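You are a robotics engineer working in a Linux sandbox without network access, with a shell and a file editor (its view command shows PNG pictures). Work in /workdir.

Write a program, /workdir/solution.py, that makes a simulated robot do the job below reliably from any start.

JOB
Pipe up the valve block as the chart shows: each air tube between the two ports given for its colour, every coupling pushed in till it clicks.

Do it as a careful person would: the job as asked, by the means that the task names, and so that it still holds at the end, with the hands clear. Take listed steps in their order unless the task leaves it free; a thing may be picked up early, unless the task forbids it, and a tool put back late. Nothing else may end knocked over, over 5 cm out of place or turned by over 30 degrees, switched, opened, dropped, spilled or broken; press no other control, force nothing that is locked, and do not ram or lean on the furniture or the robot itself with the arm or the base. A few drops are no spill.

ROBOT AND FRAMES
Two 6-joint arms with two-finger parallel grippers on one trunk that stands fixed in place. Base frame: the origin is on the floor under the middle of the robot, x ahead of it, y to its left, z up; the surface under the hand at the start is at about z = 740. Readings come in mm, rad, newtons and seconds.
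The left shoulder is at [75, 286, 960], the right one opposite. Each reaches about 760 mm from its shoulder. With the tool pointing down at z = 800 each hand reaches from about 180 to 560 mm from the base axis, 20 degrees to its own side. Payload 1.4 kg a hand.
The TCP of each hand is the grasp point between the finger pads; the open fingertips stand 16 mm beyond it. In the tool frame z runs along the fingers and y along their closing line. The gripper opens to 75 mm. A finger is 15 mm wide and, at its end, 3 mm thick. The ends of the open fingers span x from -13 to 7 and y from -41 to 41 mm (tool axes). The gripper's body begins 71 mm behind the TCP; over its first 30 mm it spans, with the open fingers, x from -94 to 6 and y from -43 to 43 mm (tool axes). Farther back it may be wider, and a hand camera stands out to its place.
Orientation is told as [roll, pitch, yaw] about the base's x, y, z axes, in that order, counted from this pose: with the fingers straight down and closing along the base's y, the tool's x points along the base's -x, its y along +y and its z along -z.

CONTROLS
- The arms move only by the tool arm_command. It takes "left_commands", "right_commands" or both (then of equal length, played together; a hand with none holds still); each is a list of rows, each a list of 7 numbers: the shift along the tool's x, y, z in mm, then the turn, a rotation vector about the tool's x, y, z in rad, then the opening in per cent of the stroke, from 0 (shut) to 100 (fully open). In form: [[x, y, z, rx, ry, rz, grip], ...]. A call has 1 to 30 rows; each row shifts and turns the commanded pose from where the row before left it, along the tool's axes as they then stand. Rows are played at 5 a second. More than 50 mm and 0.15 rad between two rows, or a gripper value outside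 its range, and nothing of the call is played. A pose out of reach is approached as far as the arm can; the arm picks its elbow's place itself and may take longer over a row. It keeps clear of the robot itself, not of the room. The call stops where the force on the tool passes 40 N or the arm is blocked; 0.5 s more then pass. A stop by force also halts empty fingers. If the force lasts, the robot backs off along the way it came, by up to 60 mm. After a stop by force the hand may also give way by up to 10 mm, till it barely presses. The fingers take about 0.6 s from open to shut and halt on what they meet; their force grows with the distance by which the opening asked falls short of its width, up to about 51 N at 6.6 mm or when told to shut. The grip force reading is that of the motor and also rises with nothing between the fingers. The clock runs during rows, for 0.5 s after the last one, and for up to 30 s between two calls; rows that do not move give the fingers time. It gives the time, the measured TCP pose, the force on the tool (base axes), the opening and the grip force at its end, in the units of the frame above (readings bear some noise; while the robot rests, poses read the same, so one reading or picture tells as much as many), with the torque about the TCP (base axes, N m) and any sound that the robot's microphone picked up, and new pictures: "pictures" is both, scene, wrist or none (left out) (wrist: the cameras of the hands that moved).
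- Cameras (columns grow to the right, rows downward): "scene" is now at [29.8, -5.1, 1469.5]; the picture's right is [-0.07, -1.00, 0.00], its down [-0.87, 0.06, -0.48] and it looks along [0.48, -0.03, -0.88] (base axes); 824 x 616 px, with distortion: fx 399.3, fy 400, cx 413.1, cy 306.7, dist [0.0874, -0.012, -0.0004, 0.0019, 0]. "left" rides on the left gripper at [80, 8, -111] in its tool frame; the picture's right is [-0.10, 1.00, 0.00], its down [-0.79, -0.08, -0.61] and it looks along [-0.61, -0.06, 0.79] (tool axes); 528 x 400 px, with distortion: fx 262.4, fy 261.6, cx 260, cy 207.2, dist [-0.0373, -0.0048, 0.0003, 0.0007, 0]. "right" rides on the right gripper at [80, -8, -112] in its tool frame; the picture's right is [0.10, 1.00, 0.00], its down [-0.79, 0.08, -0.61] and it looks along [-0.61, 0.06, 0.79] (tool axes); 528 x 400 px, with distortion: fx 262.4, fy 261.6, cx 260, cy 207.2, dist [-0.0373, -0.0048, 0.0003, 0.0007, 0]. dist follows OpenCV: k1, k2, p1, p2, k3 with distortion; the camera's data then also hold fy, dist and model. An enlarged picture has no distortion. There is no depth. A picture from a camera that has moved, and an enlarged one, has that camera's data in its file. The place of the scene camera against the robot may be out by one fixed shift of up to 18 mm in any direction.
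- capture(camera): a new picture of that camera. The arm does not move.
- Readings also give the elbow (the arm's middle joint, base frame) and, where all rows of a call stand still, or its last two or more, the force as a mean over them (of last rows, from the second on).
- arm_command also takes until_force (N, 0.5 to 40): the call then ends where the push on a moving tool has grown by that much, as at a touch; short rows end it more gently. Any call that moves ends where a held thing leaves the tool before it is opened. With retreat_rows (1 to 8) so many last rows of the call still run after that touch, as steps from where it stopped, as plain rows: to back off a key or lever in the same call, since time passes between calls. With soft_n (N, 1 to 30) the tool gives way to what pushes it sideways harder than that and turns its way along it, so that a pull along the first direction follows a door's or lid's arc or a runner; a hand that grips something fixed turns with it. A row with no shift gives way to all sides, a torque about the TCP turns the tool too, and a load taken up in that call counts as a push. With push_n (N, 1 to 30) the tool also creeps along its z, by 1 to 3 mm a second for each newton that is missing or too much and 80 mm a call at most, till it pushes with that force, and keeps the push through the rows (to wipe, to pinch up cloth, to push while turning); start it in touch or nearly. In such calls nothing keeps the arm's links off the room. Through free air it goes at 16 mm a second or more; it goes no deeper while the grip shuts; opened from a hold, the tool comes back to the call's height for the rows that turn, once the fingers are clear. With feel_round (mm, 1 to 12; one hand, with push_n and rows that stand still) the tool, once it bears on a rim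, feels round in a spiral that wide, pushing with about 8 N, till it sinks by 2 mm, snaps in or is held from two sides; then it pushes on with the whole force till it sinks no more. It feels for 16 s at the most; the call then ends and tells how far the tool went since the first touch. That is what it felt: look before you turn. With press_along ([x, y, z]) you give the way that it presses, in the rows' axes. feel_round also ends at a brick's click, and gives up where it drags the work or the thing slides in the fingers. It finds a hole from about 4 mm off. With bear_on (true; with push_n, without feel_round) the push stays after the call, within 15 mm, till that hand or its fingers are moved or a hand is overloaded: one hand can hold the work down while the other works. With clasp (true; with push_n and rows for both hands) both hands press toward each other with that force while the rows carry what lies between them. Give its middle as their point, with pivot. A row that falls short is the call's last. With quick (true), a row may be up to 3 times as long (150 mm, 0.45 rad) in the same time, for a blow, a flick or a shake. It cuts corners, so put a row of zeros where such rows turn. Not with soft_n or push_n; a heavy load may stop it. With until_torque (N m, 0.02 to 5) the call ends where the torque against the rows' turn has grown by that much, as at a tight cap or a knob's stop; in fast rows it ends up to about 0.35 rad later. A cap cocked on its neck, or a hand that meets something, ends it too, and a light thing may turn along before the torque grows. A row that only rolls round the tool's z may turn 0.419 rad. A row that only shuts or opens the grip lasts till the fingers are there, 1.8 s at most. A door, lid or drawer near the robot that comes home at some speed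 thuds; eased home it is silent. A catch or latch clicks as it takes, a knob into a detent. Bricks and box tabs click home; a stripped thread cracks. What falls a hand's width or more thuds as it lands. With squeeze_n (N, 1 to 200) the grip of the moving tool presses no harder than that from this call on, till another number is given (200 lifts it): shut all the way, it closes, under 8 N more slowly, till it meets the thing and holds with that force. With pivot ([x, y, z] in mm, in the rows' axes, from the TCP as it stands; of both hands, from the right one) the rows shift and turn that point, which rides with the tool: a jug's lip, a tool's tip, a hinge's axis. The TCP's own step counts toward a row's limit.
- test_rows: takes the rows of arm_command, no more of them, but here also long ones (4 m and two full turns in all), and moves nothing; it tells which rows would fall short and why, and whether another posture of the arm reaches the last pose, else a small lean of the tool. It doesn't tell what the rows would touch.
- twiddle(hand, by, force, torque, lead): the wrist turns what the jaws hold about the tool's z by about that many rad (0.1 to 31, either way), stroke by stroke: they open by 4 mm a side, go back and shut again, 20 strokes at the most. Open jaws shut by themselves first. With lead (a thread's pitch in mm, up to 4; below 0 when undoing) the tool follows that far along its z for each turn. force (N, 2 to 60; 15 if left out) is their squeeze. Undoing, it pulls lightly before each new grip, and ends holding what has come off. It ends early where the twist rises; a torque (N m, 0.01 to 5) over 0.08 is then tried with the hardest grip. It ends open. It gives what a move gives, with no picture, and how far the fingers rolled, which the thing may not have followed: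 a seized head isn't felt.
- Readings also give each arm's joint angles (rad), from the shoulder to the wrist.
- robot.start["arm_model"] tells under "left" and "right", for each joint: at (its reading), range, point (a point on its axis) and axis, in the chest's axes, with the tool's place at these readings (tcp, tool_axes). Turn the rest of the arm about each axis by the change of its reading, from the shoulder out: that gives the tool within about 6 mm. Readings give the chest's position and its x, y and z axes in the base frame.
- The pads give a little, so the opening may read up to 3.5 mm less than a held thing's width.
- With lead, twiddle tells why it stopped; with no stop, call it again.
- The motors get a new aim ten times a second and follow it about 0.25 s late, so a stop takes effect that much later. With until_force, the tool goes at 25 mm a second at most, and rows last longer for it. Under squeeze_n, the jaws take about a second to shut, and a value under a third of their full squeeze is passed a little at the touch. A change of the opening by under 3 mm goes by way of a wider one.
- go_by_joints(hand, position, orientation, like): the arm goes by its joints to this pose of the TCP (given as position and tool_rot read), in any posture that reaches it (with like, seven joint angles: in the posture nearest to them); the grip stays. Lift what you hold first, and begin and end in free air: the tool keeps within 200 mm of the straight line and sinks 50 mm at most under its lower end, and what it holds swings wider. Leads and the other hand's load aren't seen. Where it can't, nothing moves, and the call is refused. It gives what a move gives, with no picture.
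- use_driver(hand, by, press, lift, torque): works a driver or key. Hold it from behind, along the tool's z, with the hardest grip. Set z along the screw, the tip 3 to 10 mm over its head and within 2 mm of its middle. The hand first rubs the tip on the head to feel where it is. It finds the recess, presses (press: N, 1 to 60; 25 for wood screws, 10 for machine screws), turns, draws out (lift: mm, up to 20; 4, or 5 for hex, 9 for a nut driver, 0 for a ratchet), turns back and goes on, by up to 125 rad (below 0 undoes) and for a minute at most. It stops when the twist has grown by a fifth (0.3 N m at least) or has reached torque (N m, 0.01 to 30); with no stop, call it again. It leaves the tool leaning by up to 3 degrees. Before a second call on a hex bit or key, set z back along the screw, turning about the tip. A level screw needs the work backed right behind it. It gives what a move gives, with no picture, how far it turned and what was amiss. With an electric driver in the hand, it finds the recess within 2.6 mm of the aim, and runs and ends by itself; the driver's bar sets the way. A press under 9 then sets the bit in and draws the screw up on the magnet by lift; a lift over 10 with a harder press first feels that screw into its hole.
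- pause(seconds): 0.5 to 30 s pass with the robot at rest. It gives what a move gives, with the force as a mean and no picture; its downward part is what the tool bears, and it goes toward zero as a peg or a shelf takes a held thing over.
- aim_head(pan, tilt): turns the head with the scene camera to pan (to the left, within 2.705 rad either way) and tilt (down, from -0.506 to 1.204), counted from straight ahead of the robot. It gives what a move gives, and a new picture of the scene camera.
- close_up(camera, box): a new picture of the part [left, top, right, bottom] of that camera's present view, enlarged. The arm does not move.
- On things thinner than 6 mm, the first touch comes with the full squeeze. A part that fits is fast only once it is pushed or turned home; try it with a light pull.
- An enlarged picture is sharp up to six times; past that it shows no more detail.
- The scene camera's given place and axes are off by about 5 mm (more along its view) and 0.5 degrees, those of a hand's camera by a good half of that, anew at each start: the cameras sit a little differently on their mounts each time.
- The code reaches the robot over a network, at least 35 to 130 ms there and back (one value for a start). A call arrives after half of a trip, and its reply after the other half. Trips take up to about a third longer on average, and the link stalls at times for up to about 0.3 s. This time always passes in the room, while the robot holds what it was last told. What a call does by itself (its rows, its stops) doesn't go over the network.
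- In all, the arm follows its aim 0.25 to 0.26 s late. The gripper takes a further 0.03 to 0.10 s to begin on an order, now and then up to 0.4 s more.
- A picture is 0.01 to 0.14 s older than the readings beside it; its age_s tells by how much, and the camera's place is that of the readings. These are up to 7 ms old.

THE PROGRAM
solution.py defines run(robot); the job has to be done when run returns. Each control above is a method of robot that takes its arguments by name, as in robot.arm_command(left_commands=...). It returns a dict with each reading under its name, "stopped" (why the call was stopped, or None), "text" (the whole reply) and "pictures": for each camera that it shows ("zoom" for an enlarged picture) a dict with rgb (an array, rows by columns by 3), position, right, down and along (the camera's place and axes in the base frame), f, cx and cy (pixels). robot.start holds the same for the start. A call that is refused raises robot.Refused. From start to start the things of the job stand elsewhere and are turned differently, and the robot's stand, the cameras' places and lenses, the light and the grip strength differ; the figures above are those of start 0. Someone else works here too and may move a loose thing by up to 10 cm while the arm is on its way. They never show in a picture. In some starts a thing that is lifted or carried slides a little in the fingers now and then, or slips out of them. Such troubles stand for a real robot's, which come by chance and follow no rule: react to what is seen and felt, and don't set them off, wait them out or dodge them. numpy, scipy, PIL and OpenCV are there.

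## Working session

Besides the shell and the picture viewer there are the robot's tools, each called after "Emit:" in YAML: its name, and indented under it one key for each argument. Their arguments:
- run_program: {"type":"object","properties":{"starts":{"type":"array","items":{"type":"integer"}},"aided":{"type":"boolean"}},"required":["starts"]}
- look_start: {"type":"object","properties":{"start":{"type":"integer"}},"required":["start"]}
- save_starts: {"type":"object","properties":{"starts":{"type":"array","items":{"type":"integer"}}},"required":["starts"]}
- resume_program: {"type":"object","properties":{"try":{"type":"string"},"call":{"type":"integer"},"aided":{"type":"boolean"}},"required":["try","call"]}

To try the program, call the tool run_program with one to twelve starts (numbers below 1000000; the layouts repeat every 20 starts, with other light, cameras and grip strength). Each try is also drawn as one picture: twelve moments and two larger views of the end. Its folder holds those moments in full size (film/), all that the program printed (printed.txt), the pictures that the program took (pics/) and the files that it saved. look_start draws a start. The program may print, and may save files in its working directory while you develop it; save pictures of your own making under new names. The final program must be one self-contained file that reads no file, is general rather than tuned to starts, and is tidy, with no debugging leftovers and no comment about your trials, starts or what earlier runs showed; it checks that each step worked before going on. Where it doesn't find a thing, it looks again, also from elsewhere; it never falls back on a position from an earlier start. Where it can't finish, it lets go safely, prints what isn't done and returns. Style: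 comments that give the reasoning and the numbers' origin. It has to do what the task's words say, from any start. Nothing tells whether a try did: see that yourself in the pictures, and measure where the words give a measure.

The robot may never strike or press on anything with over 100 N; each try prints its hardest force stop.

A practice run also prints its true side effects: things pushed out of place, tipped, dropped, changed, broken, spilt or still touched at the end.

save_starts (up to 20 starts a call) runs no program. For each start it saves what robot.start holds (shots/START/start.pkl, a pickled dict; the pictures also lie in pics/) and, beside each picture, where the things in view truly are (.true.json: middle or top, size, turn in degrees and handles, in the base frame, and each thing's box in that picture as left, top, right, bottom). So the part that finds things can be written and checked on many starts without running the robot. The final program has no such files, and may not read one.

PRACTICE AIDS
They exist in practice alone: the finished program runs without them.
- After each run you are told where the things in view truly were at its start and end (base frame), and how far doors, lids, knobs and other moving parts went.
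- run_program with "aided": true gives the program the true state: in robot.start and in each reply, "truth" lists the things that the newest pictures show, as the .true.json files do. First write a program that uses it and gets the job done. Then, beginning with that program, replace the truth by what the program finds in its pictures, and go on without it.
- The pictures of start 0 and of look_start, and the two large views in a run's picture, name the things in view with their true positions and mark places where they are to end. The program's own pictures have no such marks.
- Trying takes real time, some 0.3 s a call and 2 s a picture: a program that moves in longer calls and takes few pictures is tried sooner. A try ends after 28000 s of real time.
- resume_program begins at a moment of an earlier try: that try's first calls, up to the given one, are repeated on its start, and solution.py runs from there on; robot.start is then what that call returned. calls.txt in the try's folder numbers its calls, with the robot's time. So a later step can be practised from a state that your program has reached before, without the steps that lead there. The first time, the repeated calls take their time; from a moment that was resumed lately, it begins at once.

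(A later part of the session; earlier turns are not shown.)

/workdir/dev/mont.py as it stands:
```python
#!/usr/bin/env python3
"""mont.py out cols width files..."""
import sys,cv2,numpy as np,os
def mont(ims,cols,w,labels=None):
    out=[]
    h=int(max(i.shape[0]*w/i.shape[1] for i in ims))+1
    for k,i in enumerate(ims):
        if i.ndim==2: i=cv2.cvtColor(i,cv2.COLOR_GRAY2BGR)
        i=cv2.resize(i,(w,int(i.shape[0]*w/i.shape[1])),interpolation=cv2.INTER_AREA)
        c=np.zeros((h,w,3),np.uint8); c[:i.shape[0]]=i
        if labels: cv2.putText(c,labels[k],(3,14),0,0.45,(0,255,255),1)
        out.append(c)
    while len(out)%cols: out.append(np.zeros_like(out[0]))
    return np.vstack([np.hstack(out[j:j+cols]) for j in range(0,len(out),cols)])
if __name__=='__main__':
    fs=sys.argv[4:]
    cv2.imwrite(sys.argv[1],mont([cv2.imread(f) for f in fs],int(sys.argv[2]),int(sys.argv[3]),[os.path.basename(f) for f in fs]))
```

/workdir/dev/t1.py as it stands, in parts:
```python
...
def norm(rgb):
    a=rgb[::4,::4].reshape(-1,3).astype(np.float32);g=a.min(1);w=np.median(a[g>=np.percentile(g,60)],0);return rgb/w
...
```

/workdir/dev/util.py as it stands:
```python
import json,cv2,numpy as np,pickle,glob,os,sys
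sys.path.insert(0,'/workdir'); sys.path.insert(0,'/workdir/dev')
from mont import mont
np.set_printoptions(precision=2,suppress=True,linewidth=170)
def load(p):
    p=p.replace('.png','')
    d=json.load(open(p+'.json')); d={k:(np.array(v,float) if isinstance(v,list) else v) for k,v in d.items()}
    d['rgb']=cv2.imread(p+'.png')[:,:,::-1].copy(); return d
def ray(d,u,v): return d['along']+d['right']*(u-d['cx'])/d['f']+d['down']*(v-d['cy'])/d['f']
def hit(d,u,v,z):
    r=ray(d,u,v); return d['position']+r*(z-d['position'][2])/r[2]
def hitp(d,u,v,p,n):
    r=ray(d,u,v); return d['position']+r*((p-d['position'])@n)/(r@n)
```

View /tmp/a.png

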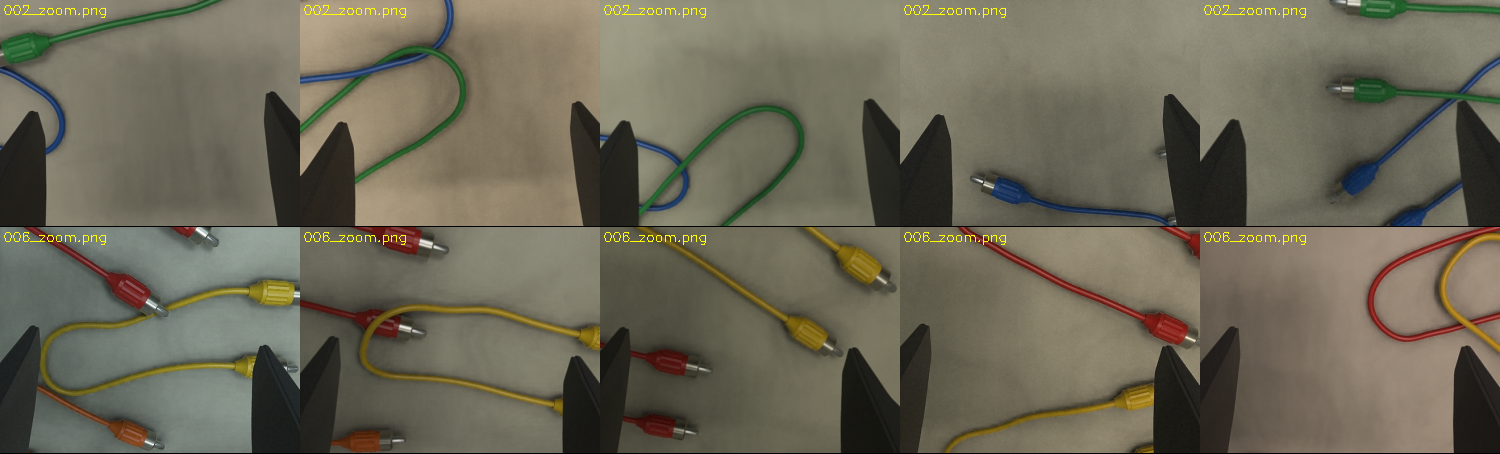

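```bash
cd /workdir; mkdir -p src; cat > src/1_head.py <<'EOF'
"""Pipe up the valve block as its chart shows.

The head camera finds the ports, reads the chart and finds the loose couplings.
A hand takes a coupling from above, leaning back so that its camera looks along
it, and steers the pin into the port by what that camera sees of both.  The
first end of a tube is carried so high that the other hangs clear of everything;
that one is laid on a free spot and fetched next.  A coupling counts as plugged
once it has clicked and stands a light pull.

Lengths are in mm, angles in rad, forces in N.  The sizes of the parts were
measured in close-ups.  "World" is the base frame as the head camera sees it.
"""
from collections import namedtuple
from itertools import combinations

import cv2
import numpy as np
from scipy.optimize import least_squares
from scipy.spatial.transform import Rotation

DEG = np.pi / 180
UP = np.array([0.0, 0.0, 1.0])
TABLE_Z = 740.0

# The block: twelve ports in a level row on its upright front, each in a brass hexagon.
PORT_NAMES = "ABC123456DEF"
PORT_LEFT = np.array([220, 182, 136, 95, 57, 19, -19, -57, -95, -136, -182, -220.0])
PORT_Z = TABLE_Z + 41
HEXAGON_FLATS = (5.1, 7.0)  # from the port's middle to the brass ring's inner and outer flats
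# Boxes (low corner, high corner) from the middle of the row, as (into the block, left, up):
# the bodies, and the valves and knobs that stand on them.
BLOCK_BOXES = (((0, -241, -41), (50, 241, 34)), ((20, -225, 34), (50, 225, 80)))
# The chart leans back; the same boxes for it, from the middle of its row of dots.
CHART_BOXES = (((-125, -215, -185), (70, 215, -120)), ((-85, -215, -120), (70, 215, -30)),
               ((-25, -215, -30), (70, 215, 85)))

# A coupling is round about its axis.  It is placed by the point of the axis where the
# fingers take it, and shaped by (distance ahead of that point, radius).
PIN_TIP = 30.0
SLEEVE = ((20.7, 6.4), (20.0, 6.8), (12.5, 6.8))
BODY = ((12.5, 6.8), (9.0, 7.1), (-5.0, 7.1), (-7.0, 6.8), (-14.0, 3.2))
TUBE_RADIUS = 2.0
LYING_Z = TABLE_Z + 7
# Hues in degrees, once the picture is balanced so that the table is grey.
HUES = {"red": 2, "orange": 22, "yellow": 48, "green": 137, "blue": 220, "black": None}

# The hand.
TOOL_DOWN = np.diag([-1.0, 1.0, -1.0])
STROKE = 75.0
FINGERTIP = np.array([6.0, 1.7, 16.0])  # its corner in the tool frame; y counts from the pad
# A finger is a wedge whose front edge stands 47 degrees off the tool's z.  At this lean
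# that edge clears the block's top edge with the coupling home, and the camera the table.
LEAN = 38 * DEG

Axis = namedtuple("Axis", "point ahead")  # a coupling's or a port's place and direction


class Setback(Exception):
    """A step did not work out; the hand has to let go and the robot to look afresh."""


# ---------------------------------------------------------------- geometry

def unit(v):
    return v / np.linalg.norm(v, axis=-1, keepdims=True)


def turn(rotvec):
    return cv2.Rodrigues(np.asarray(rotvec, float))[0]


def rotvec(matrix):
    return Rotation.from_matrix(matrix).as_rotvec()


def level(heading):
    return np.array([np.cos(heading), np.sin(heading), 0.0])


def heading_of(direction):
    return np.arctan2(direction[1], direction[0])


def frame_along(ahead, up=UP):
    """Columns: ahead, left, up."""
    left = unit(np.cross(up, ahead))
    return np.column_stack([ahead, left, np.cross(ahead, left)])


def spread(direction, along, across):
    """Covariance with one standard deviation along a direction and another across it."""
    outer = np.outer(direction, direction)
    return along ** 2 * outer + across ** 2 * (np.eye(3) - outer)


def rings(profile, count=36):
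    """Points on a round shape, in its own (ahead, left, up) frame."""
    angles = np.arange(count) * 2 * np.pi / count
    return np.array([(ahead, radius * np.sin(a), radius * np.cos(a))
                     for ahead, radius in profile for a in angles])


class Fixture:
    """The block or the chart: a row of twelve marks, and boxes to keep out of."""

    def __init__(self, middle, heading, boxes):
        self.middle = np.array(middle, float)
        self.frame = frame_along(level(heading))
        self.inward, self.left = self.frame[:, 0], self.frame[:, 1]
        self.boxes = [np.array(box, float) for box in boxes]

    def world(self, local):
        return self.middle + np.asarray(local, float) @ self.frame.T

    def local(self, world):
        return (world - self.middle) @ self.frame

    def port(self, index):
        return self.middle + np.multiply.outer(PORT_LEFT[index], self.left)

    def corners(self):
        return [self.world([(x, y, z) for x in box[:, 0] for y in box[:, 1] for z in box[:, 2]])
                for box in self.boxes]

    def clearance(self, points, more_boxes=()):
        local = self.local(points)
        return min(np.linalg.norm(local - np.clip(local, *box), axis=1).min()
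                   for box in [*self.boxes, *more_boxes])


EOF
cat > src/2_vision.py <<'EOF'
# ---------------------------------------------------------------- pictures

def camera_axes(picture):
    return np.column_stack([picture["right"], picture["down"], picture["along"]])


def ramp(values, zero, one):
    return np.clip((values - zero) / (one - zero), 0, 1)


class View:
    """A close-up (these have no distortion) with its camera's pose in some frame."""

    def __init__(self, picture, origin, axes):
        self.origin, self.axes = origin, axes
        self.focal = picture["f"]
        self.centre = np.array([picture["cx"], picture["cy"]])
        # The light, pale part of any picture is table, block or chart.  Dividing by it
        # takes out exposure and colour cast.
        rgb = cv2.GaussianBlur(picture["rgb"].astype(np.float32), (0, 0), 0.8)
        sample = rgb[::4, ::4].reshape(-1, 3)
        pale = sample.min(axis=1)
        self.rgb = rgb / np.maximum(np.median(sample[pale >= np.percentile(pale, 60)], axis=0), 1)
        self.hue, self.saturation, self.value = cv2.split(cv2.cvtColor(self.rgb, cv2.COLOR_RGB2HSV))

    def project(self, points):
        seen = (points - self.origin) @ self.axes
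        return seen[..., :2] / np.maximum(seen[..., 2:], 1) * self.focal + self.centre

    def rays(self, pixels):
        flat = (pixels - self.centre) / self.focal
        return unit(np.concatenate([flat, np.ones_like(flat[..., :1])], axis=-1) @ self.axes.T)

    def scale(self, point):
        """Pixels to the mm at a point."""
        return self.focal / np.linalg.norm(point - self.origin)

    def cover(self, solids):
        """A map that is 1 where convex solids, given by their corners, are seen."""
        mask = np.zeros(self.value.shape, np.float32)
        for solid in solids:
            pixels = np.round(self.project(solid)).astype(np.int32)
            cv2.fillConvexPoly(mask, cv2.convexHull(pixels), 1)
        return mask

    def likeness(self, colour):
        """How much each pixel looks like a tube of this colour, from 0 to 1."""
        if HUES[colour] is None:
            return ramp(self.value, 0.5, 0.33) * ramp(self.saturation, 0.55, 0.4)
        # Red, orange and yellow are neighbours; green and blue stand alone.
        width = 12 if HUES[colour] < 60 else 35
        off = np.abs((self.hue - HUES[colour] + 180) % 360 - 180)
        return ramp(off, width, 0.65 * width) * ramp(self.saturation, 0.3, 0.5)

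    def brass(self):
        """How much redder than blue each pixel is: about 0 on steel, 0.25 on brass."""
        return (self.rgb[..., 0] - self.rgb[..., 2]) / (self.rgb.sum(axis=2) + 0.3)


def sample(image, pixels, outside=0.0):
    pixels = pixels.astype(np.float32)
    return cv2.remap(image, pixels[..., 0], pixels[..., 1], cv2.INTER_LINEAR, borderValue=outside)


class Camera:
    """One of the cameras, placed in the world (head) or in the tool frame (hands)."""

    def __init__(self, robot, name, picture, origin, axes):
        self.robot, self.name, self.origin, self.axes = robot, name, origin, axes
        self.size = np.array(picture["rgb"].shape[1::-1])
        self.lens = np.array([[picture["f"], 0, picture["cx"]],
                              [0, picture.get("fy", picture["f"]), picture["cy"]], [0, 0, 1]])
        self.distortion = np.array(picture.get("dist", np.zeros(5)), float)

    def look(self, points, margin):
        """A close-up that holds the points with a margin (mm) round them."""
        seen = (np.atleast_2d(points) - self.origin) @ self.axes
        # Beyond the picture's corners the lens model folds back on itself.
        flat = np.clip(seen / np.maximum(seen[:, 2:], 1), -1.5, 1.5)
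        pixels = cv2.projectPoints(flat, np.zeros(3), np.zeros(3), self.lens,
                                   self.distortion)[0][:, 0]
        extent = np.ptp(pixels, axis=0) + 2 * margin * self.lens[0, 0] / seen[:, 2].mean()
        half = self.size * np.clip((extent / self.size).max(), 1 / 6, 0.95) / 2
        middle = np.clip((pixels.min(axis=0) + pixels.max(axis=0)) / 2, half, self.size - half)
        box = [int(round(edge)) for edge in (*(middle - half), *(middle + half))]
        picture = self.robot.close_up(camera=self.name, box=box)["pictures"]["zoom"]
        return View(picture, self.origin, self.axes)


# ---------------------------------------------------------------- rows of twelve

def blobs(mask, smallest, largest):
    """The middles of the compact patches whose width in pixels lies within the limits."""
    _, _, stats, middles = cv2.connectedComponentsWithStats(mask.astype(np.uint8))
    width, height = stats[1:, cv2.CC_STAT_WIDTH], stats[1:, cv2.CC_STAT_HEIGHT]
    return middles[1:][(width >= smallest) & (width <= largest) & (height <= 1.7 * width)
                       & (height >= 0.3 * width)]


def match_row(pixels, leftward, least):
    """Pick out of stray marks the row that is spaced like the ports: {port index: pixel}.

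    The uneven spacing tells which mark is which port even where some are hidden.
    """
    lines = set()
    for a, b in combinations(range(len(pixels)), 2):
        span = pixels[b] - pixels[a]
        off = np.abs((pixels - pixels[a]) @ unit(np.array([-span[1], span[0]])))
        on_line = np.flatnonzero(off < 1 + 0.006 * np.linalg.norm(span))
        if len(on_line) >= least:
            lines.add(tuple(on_line))
    triples = PORT_LEFT[list(combinations(range(12), 3))]
    best, best_score = {}, 0
    for line in sorted(lines, key=len, reverse=True)[:12]:
        marks = pixels[list(line)]
        marks = marks[np.argsort(-marks @ leftward)]
        along = (marks - marks[0]) @ unit(marks[-1] - marks[0])
        middle = len(marks) // 2
        for anchors in ((0, middle, -1), (1, middle - 1, -2), (2, middle, -1), (0, middle - 1, -3)):
            # Three marks fix the perspective along the row: along = (a y + b) / (c y + 1).
            at = np.broadcast_to(along[list(anchors)], triples.shape)
            system = np.stack([triples, np.ones_like(triples), -at * triples], axis=-1)
            a, b, c = (np.linalg.pinv(system) @ at[..., None]).transpose(1, 0, 2)
            expected = (a * PORT_LEFT + b) / np.maximum(c * PORT_LEFT + 1, 0.1)
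            miss = np.abs(expected[..., None] - along) / np.abs(a[..., None])
            scores = np.clip(1 - (miss.min(axis=2) / 3) ** 2, 0, 1).sum(axis=1)
            pick = scores.argmax()
            if scores[pick] > best_score:
                best_score = scores[pick]
                best = {i: marks[m.argmin()] for i, m in enumerate(miss[pick]) if m.min() < 3}
    return best if len(best) >= least else {}


def find_port_row(view, near, leftward, least):
    scale = view.scale(near)
    brass = cv2.GaussianBlur(view.brass(), (0, 0), scale)
    # The polished front mirrors coloured things; only what is as small as a port counts.
    brass = cv2.morphologyEx(brass, cv2.MORPH_TOPHAT, np.ones((1, int(24 * scale))))
    leftward = unit(view.project(near + leftward) - view.project(near))
    rows = [match_row(blobs(brass > bar, 9 * scale, 21 * scale), leftward, least)
            for bar in (0.06, 0.04, 0.025)]
    return max(rows, key=len)


def place_row(view, row, near):
    """The middle and the heading of a level row; its known length gives the distance."""
    indices, pixels = list(row), np.array(list(row.values()))

    def misses(x):
        return (view.project(Fixture(x[:3], x[3], ()).port(indices)) - pixels).ravel()

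    x = least_squares(misses, [*near, 0], loss="soft_l1", f_scale=0.5, x_scale=[1, 1, 1, 0.005]).x
    return x[:3], x[3]


def find_chart_row(view, near):
    """The chart's dots: black, and thicker than any of its lines and most strokes of type."""
    scale = view.scale(near)
    depth = cv2.distanceTransform((view.value < 0.55).astype(np.uint8), cv2.DIST_L2, 5)
    leftward = np.array([-1.0, 0.0])
    for radius in (4.5, 4.0, 5.0, 3.5):
        core = cv2.dilate((depth > radius * scale).astype(np.uint8), np.ones((5, 5)))
        row = match_row(blobs(core, 5, 5 + 10 * scale), leftward, 12)
        if row:
            return row
    return {}


def read_chart(view, row):
    """{colour: its two ports}, from the line that hangs from each dot; empty if unclear.

    The chart draws the ports in the order in which they stand on the block.
    """
    maps = {colour: view.likeness(colour) for colour in HUES}
    right = (row[11] - row[0]) / np.ptp(PORT_LEFT)
    down = np.array([-right[1], right[0]])
    patch = np.array([[x * right + y * down for x in range(-9, 10)] for y in range(15, 27)])
    wanted = {}
    for index in range(12):
        # A line crosses every row of the patch; the thin frame round the dots only one or two.
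        widths = {colour: np.median(sample(image, row[index] + patch).sum(axis=1))
                  for colour, image in maps.items()}
        colour = max(widths, key=widths.get)
        if widths[colour] > 1.5:
            wanted.setdefault(colour, []).append(index)
    complete = len(wanted) == len(HUES) and all(len(ports) == 2 for ports in wanted.values())
    return wanted if complete else {}


# ---------------------------------------------------------------- fitting outlines

def fit_outline(view, place, outline, sigma, start, scale, reach):
    """Move a model till its outline lies on the picture's edges.

    place(x, points) puts model points into the view's frame; x has the prior 0 +- sigma.
    outline(x) gives the model points to use, their normals in the picture and a function
    that rates edges along these.  The search narrows from reach (mm) to a pixel or two.
    Returns x and, for each point, whether it ended on an edge.
    """
    x, sigma = np.array(start, float), np.array(sigma, float)
    finest = max(1.2, 0.22 * scale)
    for width in (*np.geomspace(max(reach * scale, finest), finest, 6), finest, finest):
        points, normals, rate = outline(x)
        if len(points) < 8:
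            return x, np.zeros(1, bool)
        pixels = view.project(place(x, points))
        steps = np.arange(-np.ceil(2 * width) - 4, np.ceil(2 * width) + 4.1, 0.5)
        strength = rate(pixels[:, None] + steps[:, None] * normals[:, None])
        peaks = (strength >= np.roll(strength, 1, 1)) & (strength >= np.roll(strength, -1, 1))
        best = (peaks * strength * np.exp(-0.5 * (steps / width) ** 2)).argmax(axis=1)
        offsets = steps[best]
        trust = np.minimum(strength[np.arange(len(best)), best], 1) * (np.abs(offsets) < 2 * width)
        slopes = np.column_stack([
            ((view.project(place(x + 0.01 * nudge, points)) - pixels) * normals).sum(axis=1) * 100
            for nudge in np.diag(sigma)])
        change = np.zeros(len(x))
        for _ in range(4):
            # Neighbouring points err together, so each counts as less exact than it looks.
            weights = trust / (1 + ((offsets - slopes @ change) / (0.6 * width)) ** 2) / width ** 2
            change = np.linalg.solve((slopes.T * weights) @ slopes + np.eye(len(x)),
                                     (slopes.T * weights) @ offsets - x / sigma)
        x += change * sigma
    return x, (trust > 0.4) & (np.abs(offsets - slopes @ change) < 1.2 * finest)


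def rise(profiles, pixels):
    """The change of profiles (two samples to the pixel) over so many pixels either way."""
    return np.roll(profiles, -2 * pixels, axis=1) - np.roll(profiles, 2 * pixels, axis=1)


def normals_of(tangents, outward):
    normals = unit(np.column_stack([-tangents[:, 1], tangents[:, 0]]) + 1e-9)
    return normals * np.where((normals * outward).sum(axis=1) < 0, -1, 1)[:, None]


def fit_coupling(view, colour, guess, up, sigma, hidden=None, starts=((0,) * 5,)):
    """Refine a coupling's axis; returns it and the share of its outline that is seen.

    sigma: how far it may be from the guess, as (ahead, left, up, pitch, yaw).
    """
    frame = frame_along(guess.ahead, up)
    shell = rings(SLEEVE + BODY)
    likeness = view.likeness(colour)
    seam_ahead, seam_radius = BODY[0]

    def place(x, points):
        return guess.point + (x[:3] + points @ turn([0, x[3], x[4]]).T) @ frame.T

    def outline(x):
        pixels = view.project(place(x, shell))
        hull = cv2.convexHull(pixels.astype(np.float32), returnPoints=False)[:, 0]
        hull = np.append(hull, hull[0])
        sides = np.diff(pixels[hull], axis=0)
        run = np.append(0, np.cumsum(np.linalg.norm(sides, axis=1)))
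        even = (np.arange(90) + 0.5) / 90 * run[-1]
        rim = np.column_stack([np.interp(even, run, shell[hull, k]) for k in range(3)])
        rim_normals = normals_of(sides[np.searchsorted(run, even) - 1],
                                 view.project(place(x, rim)) - pixels.mean(axis=0))
        # The seam between the coloured body and the steel sleeve, on the camera's side.
        eye = (view.origin - guess.point) @ frame
        angles = np.arctan2(eye[1], eye[2]) + np.linspace(-1.1, 1.1, 16)
        seam = np.column_stack([np.full(16, seam_ahead), seam_radius * np.sin(angles),
                                seam_radius * np.cos(angles)])
        seam_pixels = view.project(place(x, seam))
        seam_normals = normals_of(np.gradient(seam_pixels, axis=0),
                                  view.project(place(x, seam + [1, 0, 0])) - seam_pixels)
        points, normals = np.vstack([rim, seam]), np.vstack([rim_normals, seam_normals])
        if hidden is not None:
            covered = sample(hidden, view.project(place(x, points))[None], 1.0)[0] > 0
            # The underside of the body's rear end is nearer to the camera than the fingers.
            seen = ~covered | ((points[:, 0] < -4) & (points[:, 2] < 0.5))
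            points, normals = points[seen], normals[seen]
        steel = points[:, :1] > seam_ahead + 0.1

        def rate(profiles):
            like, value = sample(likeness, profiles), sample(view.value, profiles)
            contrast = np.linalg.norm(rise(sample(view.rgb, profiles), 1), axis=2) / (value + 0.2)
            inner, outer = np.roll(like, 5, axis=1), np.roll(like, -5, axis=1)
            if HUES[colour] is None:  # shadows are nearly as dark, but have no sharp edge
                fitting = np.where(steel, 0.7, inner * (rise(value, 1) > 0))
            else:
                fitting = np.where(steel, 0.7 * (1 - np.maximum(inner, outer)),
                                   np.clip(inner - outer, 0, 1))
            return fitting * np.sqrt(contrast / 0.25) * (np.roll(value, -5, axis=1) > 0)

        return points, normals, rate

    fits = [fit_outline(view, place, outline, sigma, start, view.scale(guess.point), 2.0)
            for start in starts]
    x, on_edge = max(fits, key=lambda fit: fit[1].mean() - 0.01 * np.sum((fit[0] / sigma) ** 2))
    point, ahead = place(x, np.array([[0.0, 0, 0], [1, 0, 0]]))
    return Axis(point, ahead - point), on_edge.mean()


def hexagon_edges():
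    """Points on both edges of a port's brass ring, and the ways out of the brass there."""
    points, outward = [], []
    for flat, way in zip(HEXAGON_FLATS, (-1, 1)):
        for angle in np.arange(6) * np.pi / 3:
            normal = np.array([0, np.cos(angle), np.sin(angle)])
            for along in np.linspace(-0.45, 0.45, 6):
                points.append(flat * (normal + along * np.cross([1, 0, 0], normal)))
                outward.append(way * normal)
    return np.array(points), np.array(outward)


def fit_ports(view, guesses, frame, hidden):
    """Refine where ports are that stand within 10 mm of the guesses, all shifted alike.

    Returns, for each, its middle and the share of its edges that is seen.
    """
    edges, outward = hexagon_edges()
    brass = view.brass()

    # First the common shift, by brass inside the edges and none outside.
    shifts = np.mgrid[0:1, -10:10.1:0.5, -10:10.1:0.5].reshape(3, -1).T
    votes = np.zeros(len(shifts))
    for guess in guesses:
        inner, outer = (view.project(guess + (shifts[:, None] + edges + way * outward) @ frame.T)
                        for way in (-0.9, 0.9))
        seen = sample(hidden, inner, 1.0) + sample(hidden, outer, 1.0) == 0
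        votes += (np.clip(sample(brass, inner) - sample(brass, outer), -0.1, 0.1) * seen).sum(1)

    def fit(guess):
        def place(x, points):
            return guess + (x + points) @ frame.T

        def rate(profiles):
            return np.sqrt(np.maximum(-rise(sample(brass, profiles), 1), 0) / 0.08)

        def outline(x):
            pixels = view.project(place(x, edges))
            normals = normals_of(view.project(place(x, edges + np.cross([1, 0, 0], outward)))
                                 - pixels, view.project(place(x, edges + outward)) - pixels)
            seen = sample(hidden, pixels[None], 1.0)[0] == 0
            return edges[seen], normals[seen], rate

        x, on_edge = fit_outline(view, place, outline, (6, 3, 3), np.zeros(3),
                                 view.scale(guess), 1.0)
        return place(x, np.zeros(3)), on_edge.sum() / len(edges)

    return [fit(guess + frame @ shifts[votes.argmax()]) for guess in guesses]


# ---------------------------------------------------------------- couplings on the table

def table_grid(low, high, height):
    """World points, 1 mm apart; rows run along x, columns along y."""
    x, y = np.meshgrid(np.arange(low[0], high[0]), np.arange(low[1], high[1]), indexing="ij")
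    return np.stack([x, y, np.full(x.shape, height)], axis=-1).astype(float)


def coupling_pattern(heading, sight):
    """A matched filter for a lying coupling, as a camera looking along sight maps it."""
    def shadow(profile):
        points = rings(profile, 12) @ frame_along(level(heading)).T
        flat = points[:, :2] - np.outer(points[:, 2], sight[:2] / sight[2])
        mask = np.zeros((81, 81), np.uint8)
        corners = np.round((flat[:, ::-1] + 40) * 16).astype(np.int32)
        return cv2.fillConvexPoly(mask, cv2.convexHull(corners), 1, shift=4)

    body = shadow([(ahead, radius - 1) for ahead, radius in BODY])
    tube = shadow(((-14, 1), (-27, 1))) & ~body
    beside = shadow(((19, 12), (-24, 12))) & ~shadow([(ahead, radius + 1) for ahead, radius in BODY])
    beside &= ~shadow(((-14, 3), (-30, 5)))
    return (0.8 * body / body.sum() + 0.2 * tube / max(tube.sum(), 1)
            - 1.0 * beside / beside.sum()).astype(np.float32)


def spot_couplings(view, colour, low, high, headings, hidden, count):
    """The likeliest places of lying couplings within a rectangle of the table, best first."""
    grid = table_grid(np.asarray(low) - 30, np.asarray(high) + 30, LYING_Z)
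    plan = sample(view.likeness(colour) * (1 - hidden), view.project(grid))
    # Only where the colour is wider than a tube is the filter worth trying.
    width = cv2.blur(plan, (11, 11))[30:-30, 30:-30]
    padded = cv2.copyMakeBorder(plan, 25, 25, 25, 25, cv2.BORDER_CONSTANT)
    width *= cv2.blur(plan, (61, 61))[30:-30, 30:-30] < 0.7
    found = []
    while width.max() > 0.55 and len(found) < 60:
        row, column = np.unravel_index(width.argmax(), width.shape)
        width[max(row - 14, 0):row + 15, max(column - 14, 0):column + 15] = 0
        middle = grid[row + 30, column + 30]
        patch = padded[row:row + 111, column:column + 111]
        scores = np.array([cv2.matchTemplate(patch, coupling_pattern(heading, middle - view.origin),
                                             cv2.TM_CCORR) for heading in headings])
        best, dx, dy = np.unravel_index(scores.argmax(), scores.shape)
        found.append((scores.max(), Axis(middle + [dx - 15, dy - 15, 0], level(headings[best]))))
    spots = []
    for score, axis in sorted(found, key=lambda item: -item[0]):
        if score > 0.3 and all(np.linalg.norm(axis.point - other.point) > 12 for _, other in spots):
            spots.append((score, axis))
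    return spots[:count]


EOF
cat src/1_head.py src/2_vision.py > dev/vis.py
cat >> dev/util.py <<'EOF'
def truth(i):
    T={}
    for c in ('scene','left','right'):
        for t in json.load(open(f'/workdir/shots/{i%20}/pics/000_{c}.true.json'))['things']:
            if 'coupling' in t['name']: T[tuple(t['centre'])]=t
    return list(T.values())
def show(view,k=1): 
    im=np.clip(view.rgb[:,:,::-1]*170,0,255).astype('uint8')
    return cv2.resize(im,None,fx=k,fy=k,interpolation=cv2.INTER_CUBIC) if k!=1 else im.copy()
def draw_coupling(S,im,view,ax,k=1,col=(255,0,255)):
    F=S.frame_along(ax.ahead,np.array([0.01,0.02,1.]))
    for prof in (S.SLEEVE+S.BODY,((S.PIN_TIP,1),(S.PIN_TIP-2,2.5))):
        uv=(view.project(ax.point+S.rings(prof)@F.T)+.5)*k-.5
        cv2.polylines(im,[cv2.convexHull(np.round(uv*16).astype('int32'))],True,col,1,cv2.LINE_AA,4)
EOF
cat > dev/t2.py <<'EOF'
from util import *
import vis as S,time
def V(p,dz=0):
    d=load(p);return S.View(d,d['position']+[0,0,dz],S.camera_axes(d))
crops=[]
for i in (0,2,5,7,9,10,11,13,15,18):
    P=f'runs/009_start{i}/pics/';t0=time.time()
    v=V(P+'009_zoom');near=np.array([500,0,781.]);row=S.find_port_row(v,near,np.array([0,1.,0]),9);m,h=S.place_row(v,row,near);dz=781-m[2];m[2]=781
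    blk=S.Fixture(m,h,S.BLOCK_BOXES)
    v=V(P+'010_zoom',dz);near=np.array([760,0,920.]);r2=S.find_chart_row(v,near);mc,hc=S.place_row(v,r2,near) if r2 else (near,0)
    ch=S.Fixture(mc,hc,S.CHART_BOXES)
    print(i,len(row),m,round(np.degrees(h),1),round(dz,1),'chart',mc,round(np.degrees(hc)),S.read_chart(v,r2)=={'black':[0,4],'blue':[1,3],'green':[2,6],'yellow':[5,9],'red':[7,11],'orange':[8,10]} if r2 else None,round(time.time()-t0,1))
    if i in(7,10,13):
        im=show(v)
        for c in blk.corners()+ch.corners(): cv2.polylines(im,[cv2.convexHull(v.project(c).astype('int32'))],True,(0,0,255))
        crops.append(im)
    E=[];sc=[];fp=[]
    for n,cols,lo,hi in (('011',('green','blue','black'),(250,40),(740,540)),('012',('red','orange','yellow'),(250,-540),(740,-40))):
        v=V(P+n+'_zoom',dz);hid=v.cover(blk.corners()+ch.corners())
        for c in cols:
            for k,(s,ax) in enumerate(S.spot_couplings(v,c,lo,hi,np.arange(36)*10*S.DEG,hid,4)):
                a,q=S.fit_coupling(v,c,ax,S.UP,(3,3,.3,.02,.2))
                T=[t for t in truth(i) if c in t['name'] and np.linalg.norm(t['centre']-a.point)<30]
                (sc if k<2 else fp).append(f'{c[:3]} {s:.2f}/{q:.2f}')
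                if T: E.append([*(a.point+8*a.ahead-T[0]['centre'])[:2],(np.degrees(S.heading_of(a.ahead))-T[0]['yaw']-90+180)%360-180,T[0]['centre'][1]])
    E=np.array(E);print('   ',E.mean(0)[:3],E.std(0)[:3],'yscale%',round(np.polyfit(E[:,3],E[:,1],1)[0]*100,2),sorted(sc,key=lambda s:s[4:])[:3],fp,round(time.time()-t0,1))
cv2.imwrite('/tmp/a.png',mont(crops,3,620))
EOF
python3 dev/t2.py
```

```text
0 12 [488.73 -49.93 781.  ] 0.1 7.3 chart [ 869.67 -204.97  800.22] -1 True 0.3
    [ 2.92 -4.08 -0.21] [0.85 0.58 1.34] yscale% -0.14 ['bla 0.62/0.78', 'bla 0.64/0.78', 'gre 0.83/0.78'] ['red 0.52/0.45', 'red 0.50/0.46', 'ora 0.46/0.22', 'ora 0.40/0.42', 'yel 0.44/0.09'] 2.4
2 12 [541.66   9.05 781.  ] 0.2 -13.6 chart [ 980.68 -129.23  805.38] 2 True 0.2
    [ 5.99  5.54 -0.63] [1.49 1.15 4.24] yscale% -0.08 ['bla 0.59/0.43', 'bla 0.74/0.54', 'gre 0.80/0.82'] ['bla 0.54/0.34', 'bla 0.53/0.44', 'red 0.59/0.39', 'red 0.59/0.35', 'ora 0.64/0.21', 'ora 0.63/0.39'] 2.9
5 12 [487.14 -49.73 781.  ] 0.3 -14.2 chart [ 873.2  -107.75  804.65] -1 True 0.2
    [ 1.09 -4.11  0.43] [1.61 0.56 1.52] yscale% -0.08 ['bla 0.59/0.76', 'bla 0.60/0.73', 'red 0.63/0.57'] ['gre 0.48/0.46', 'bla 0.32/0.24', 'red 0.56/0.42', 'red 0.55/0.39', 'ora 0.43/0.28'] 2.5
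7 12 [475.13 -40.57 781.  ] -0.5 -13.3 chart [ 948.8  -183.79  806.41] -11 True 0.2
    [-9.9   6.42 -0.67] [2.34 0.89 1.65] yscale% -0.31 ['bla 0.65/0.86', 'bla 0.67/0.76', 'red 0.86/0.76'] ['red 0.63/0.38', 'red 0.63/0.37', 'ora 0.63/0.41', 'ora 0.62/0.38'] 2.9
9 12 [499.44  52.44 781.  ] -0.1 -6.3 chart [948.29 -89.63 803.21] -13 True 0.2
    [13.6  -1.47 -0.68] [1.14 0.63 1.5 ] yscale% -0.19 ['bla 0.72/0.34', 'bla 0.75/0.41', 'gre 0.79/0.75'] ['gre 0.58/0.53', 'gre 0.57/0.36', 'bla 0.72/0.55', 'bla 0.70/0.40', 'red 0.63/0.25', 'ora 0.62/0.40', 'ora 0.62/0.43'] 2.9
10 12 [490.43  50.3  781.  ] 0.4 -2.4 chart [949.59 120.22 802.73] 17 True 0.2
    [ 4.45 -4.33 -0.03] [2.28 2.32 1.4 ] yscale% -0.1 ['blu 0.62/0.51', 'bla 0.72/0.76', 'bla 0.72/0.78'] ['gre 0.55/0.39', 'gre 0.55/0.53', 'blu 0.46/0.20', 'bla 0.36/0.17', 'ora 0.59/0.14', 'ora 0.43/0.27', 'yel 0.43/0.32'] 1.9
11 12 [522.96  -1.63 781.  ] 0.5 -19.4 chart [ 992.52 -111.91  809.5 ] 16 True 0.2
    [-12.16  -6.56   0.48] [2.04 0.73 1.49] yscale% -0.19 ['bla 0.73/0.48', 'bla 0.73/0.52', 'gre 0.78/0.75'] ['bla 0.59/0.42', 'bla 0.53/0.33'] 2.0
13 12 [501.5  -48.65 781.  ] 0.4 -1.8 chart [999.02 -18.67 804.9 ] -1 True 0.2
    [15.53 -2.34 -0.21] [1.98 1.32 1.51] yscale% 0.09 ['bla 0.73/0.32', 'bla 0.78/0.31', 'gre 0.80/0.48'] ['bla 0.72/0.82', 'bla 0.69/0.80', 'ora 0.67/0.43', 'ora 0.66/0.25', 'yel 0.45/0.20', 'yel 0.44/0.08'] 2.4
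15 12 [488.92  48.3  781.  ] 0.8 -12.5 chart [923.41 176.82 804.54] -15 True 0.2
    [ 2.19 -6.53  0.15] [3.41 1.12 1.36] yscale% 0.17 ['bla 0.73/0.75', 'bla 0.77/0.78', 'gre 0.80/0.48'] ['gre 0.55/0.48', 'gre 0.55/0.37', 'blu 0.44/0.17', 'bla 0.51/0.35', 'bla 0.47/0.36', 'ora 0.45/0.14', 'ora 0.45/0.12'] 2.1
18 12 [545.06 -44.71 781.  ] -0.5 4.4 chart [ 974.8  -135.34  800.59] -10 True 0.2
    [ 9.71  1.86 -0.69] [1.76 1.91 1.95] yscale% 0.32 ['bla 0.62/0.58', 'bla 0.65/0.83', 'gre 0.76/0.88'] ['blu 0.46/0.27', 'bla 0.59/0.43', 'bla 0.51/0.44', 'red 0.65/0.38', 'red 0.64/0.37', 'ora 0.57/0.42', 'ora 0.44/0.08', 'yel 0.46/0.23', 'yel 0.45/0.08'] 4.1
```

View /tmp/a.png

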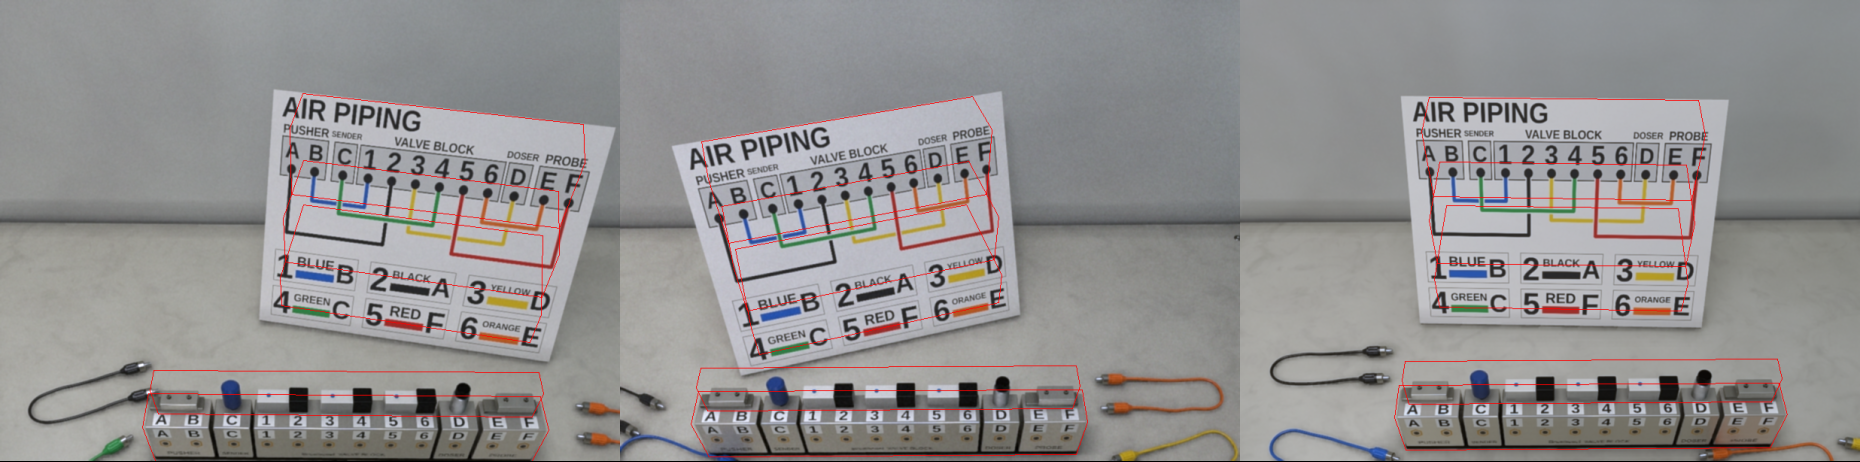

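```bash
cd /workdir; ls; ls dev src runs; cat src/1_head.py
```

```text
dev
pics
runs
shots
solution.py
src
start0
dev:
base0.py
camerr.py
mont.py
t1.py
t2.py
util.py
vis.py

runs:
003_start1
004_start1
005_start1
006_start1
007_start1
008_start1
009_start0
009_start10
009_start11
009_start13
009_start15
009_start18
009_start2
009_start5
009_start7
009_start9
010_start1
011_start1
012_start1
013_start1

src:
1_head.py
2_vision.py
"""Pipe up the valve block as its chart shows.

The head camera finds the ports, reads the chart and finds the loose couplings.
A hand takes a coupling from above, leaning back so that its camera looks along
it, and steers the pin into the port by what that camera sees of both.  The
first end of a tube is carried so high that the other hangs clear of everything;
that one is laid on a free spot and fetched next.  A coupling counts as plugged
once it has clicked and stands a light pull.

Lengths are in mm, angles in rad, forces in N.  The sizes of the parts were
measured in close-ups.  "World" is the base frame as the head camera sees it.
"""
from collections import namedtuple
from itertools import combinations

import cv2
import numpy as np
from scipy.optimize import least_squares
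from scipy.spatial.transform import Rotation

DEG = np.pi / 180
UP = np.array([0.0, 0.0, 1.0])
TABLE_Z = 740.0

# The block: twelve ports in a level row on its upright front, each in a brass hexagon.
PORT_NAMES = "ABC123456DEF"
PORT_LEFT = np.array([220, 182, 136, 95, 57, 19, -19, -57, -95, -136, -182, -220.0])
PORT_Z = TABLE_Z + 41
HEXAGON_FLATS = (5.1, 7.0)  # from the port's middle to the brass ring's inner and outer flats
# Boxes (low corner, high corner) from the middle of the row, as (into the block, left, up):
# the bodies, and the valves and knobs that stand on them.
BLOCK_BOXES = (((0, -241, -41), (50, 241, 34)), ((20, -225, 34), (50, 225, 80)))
# The chart leans back; the same boxes for it, from the middle of its row of dots.
CHART_BOXES = (((-125, -215, -185), (70, 215, -120)), ((-85, -215, -120), (70, 215, -30)),
               ((-25, -215, -30), (70, 215, 85)))

# A coupling is round about its axis.  It is placed by the point of the axis where the
# fingers take it, and shaped by (distance ahead of that point, radius).
PIN_TIP = 30.0
SLEEVE = ((20.7, 6.4), (20.0, 6.8), (12.5, 6.8))
BODY = ((12.5, 6.8), (9.0, 7.1), (-5.0, 7.1), (-7.0, 6.8), (-14.0, 3.2))
TUBE_RADIUS = 2.0
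LYING_Z = TABLE_Z + 7
# Hues in degrees, once the picture is balanced so that the table is grey.
HUES = {"red": 2, "orange": 22, "yellow": 48, "green": 137, "blue": 220, "black": None}

# The hand.
TOOL_DOWN = np.diag([-1.0, 1.0, -1.0])
STROKE = 75.0
FINGERTIP = np.array([6.0, 1.7, 16.0])  # its corner in the tool frame; y counts from the pad
# A finger is a wedge whose front edge stands 47 degrees off the tool's z.  At this lean
# that edge clears the block's top edge with the coupling home, and the camera the table.
LEAN = 38 * DEG

Axis = namedtuple("Axis", "point ahead")  # a coupling's or a port's place and direction


class Setback(Exception):
    """A step did not work out; the hand has to let go and the robot to look afresh."""


# ---------------------------------------------------------------- geometry

def unit(v):
    return v / np.linalg.norm(v, axis=-1, keepdims=True)


def turn(rotvec):
    return cv2.Rodrigues(np.asarray(rotvec, float))[0]


def rotvec(matrix):
    return Rotation.from_matrix(matrix).as_rotvec()


def level(heading):
    return np.array([np.cos(heading), np.sin(heading), 0.0])


def heading_of(direction):
    return np.arctan2(direction[1], direction[0])


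def frame_along(ahead, up=UP):
    """Columns: ahead, left, up."""
    left = unit(np.cross(up, ahead))
    return np.column_stack([ahead, left, np.cross(ahead, left)])


def spread(direction, along, across):
    """Covariance with one standard deviation along a direction and another across it."""
    outer = np.outer(direction, direction)
    return along ** 2 * outer + across ** 2 * (np.eye(3) - outer)


def rings(profile, count=36):
    """Points on a round shape, in its own (ahead, left, up) frame."""
    angles = np.arange(count) * 2 * np.pi / count
    return np.array([(ahead, radius * np.sin(a), radius * np.cos(a))
                     for ahead, radius in profile for a in angles])


class Fixture:
    """The block or the chart: a row of twelve marks, and boxes to keep out of."""

    def __init__(self, middle, heading, boxes):
        self.middle = np.array(middle, float)
        self.frame = frame_along(level(heading))
        self.inward, self.left = self.frame[:, 0], self.frame[:, 1]
        self.boxes = [np.array(box, float) for box in boxes]

    def world(self, local):
        return self.middle + np.asarray(local, float) @ self.frame.T

    def local(self, world):
        return (world - self.middle) @ self.frame

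    def port(self, index):
        return self.middle + np.multiply.outer(PORT_LEFT[index], self.left)

    def corners(self):
        return [self.world([(x, y, z) for x in box[:, 0] for y in box[:, 1] for z in box[:, 2]])
                for box in self.boxes]

    def clearance(self, points, more_boxes=()):
        local = self.local(points)
        return min(np.linalg.norm(local - np.clip(local, *box), axis=1).min()
                   for box in [*self.boxes, *more_boxes])
```

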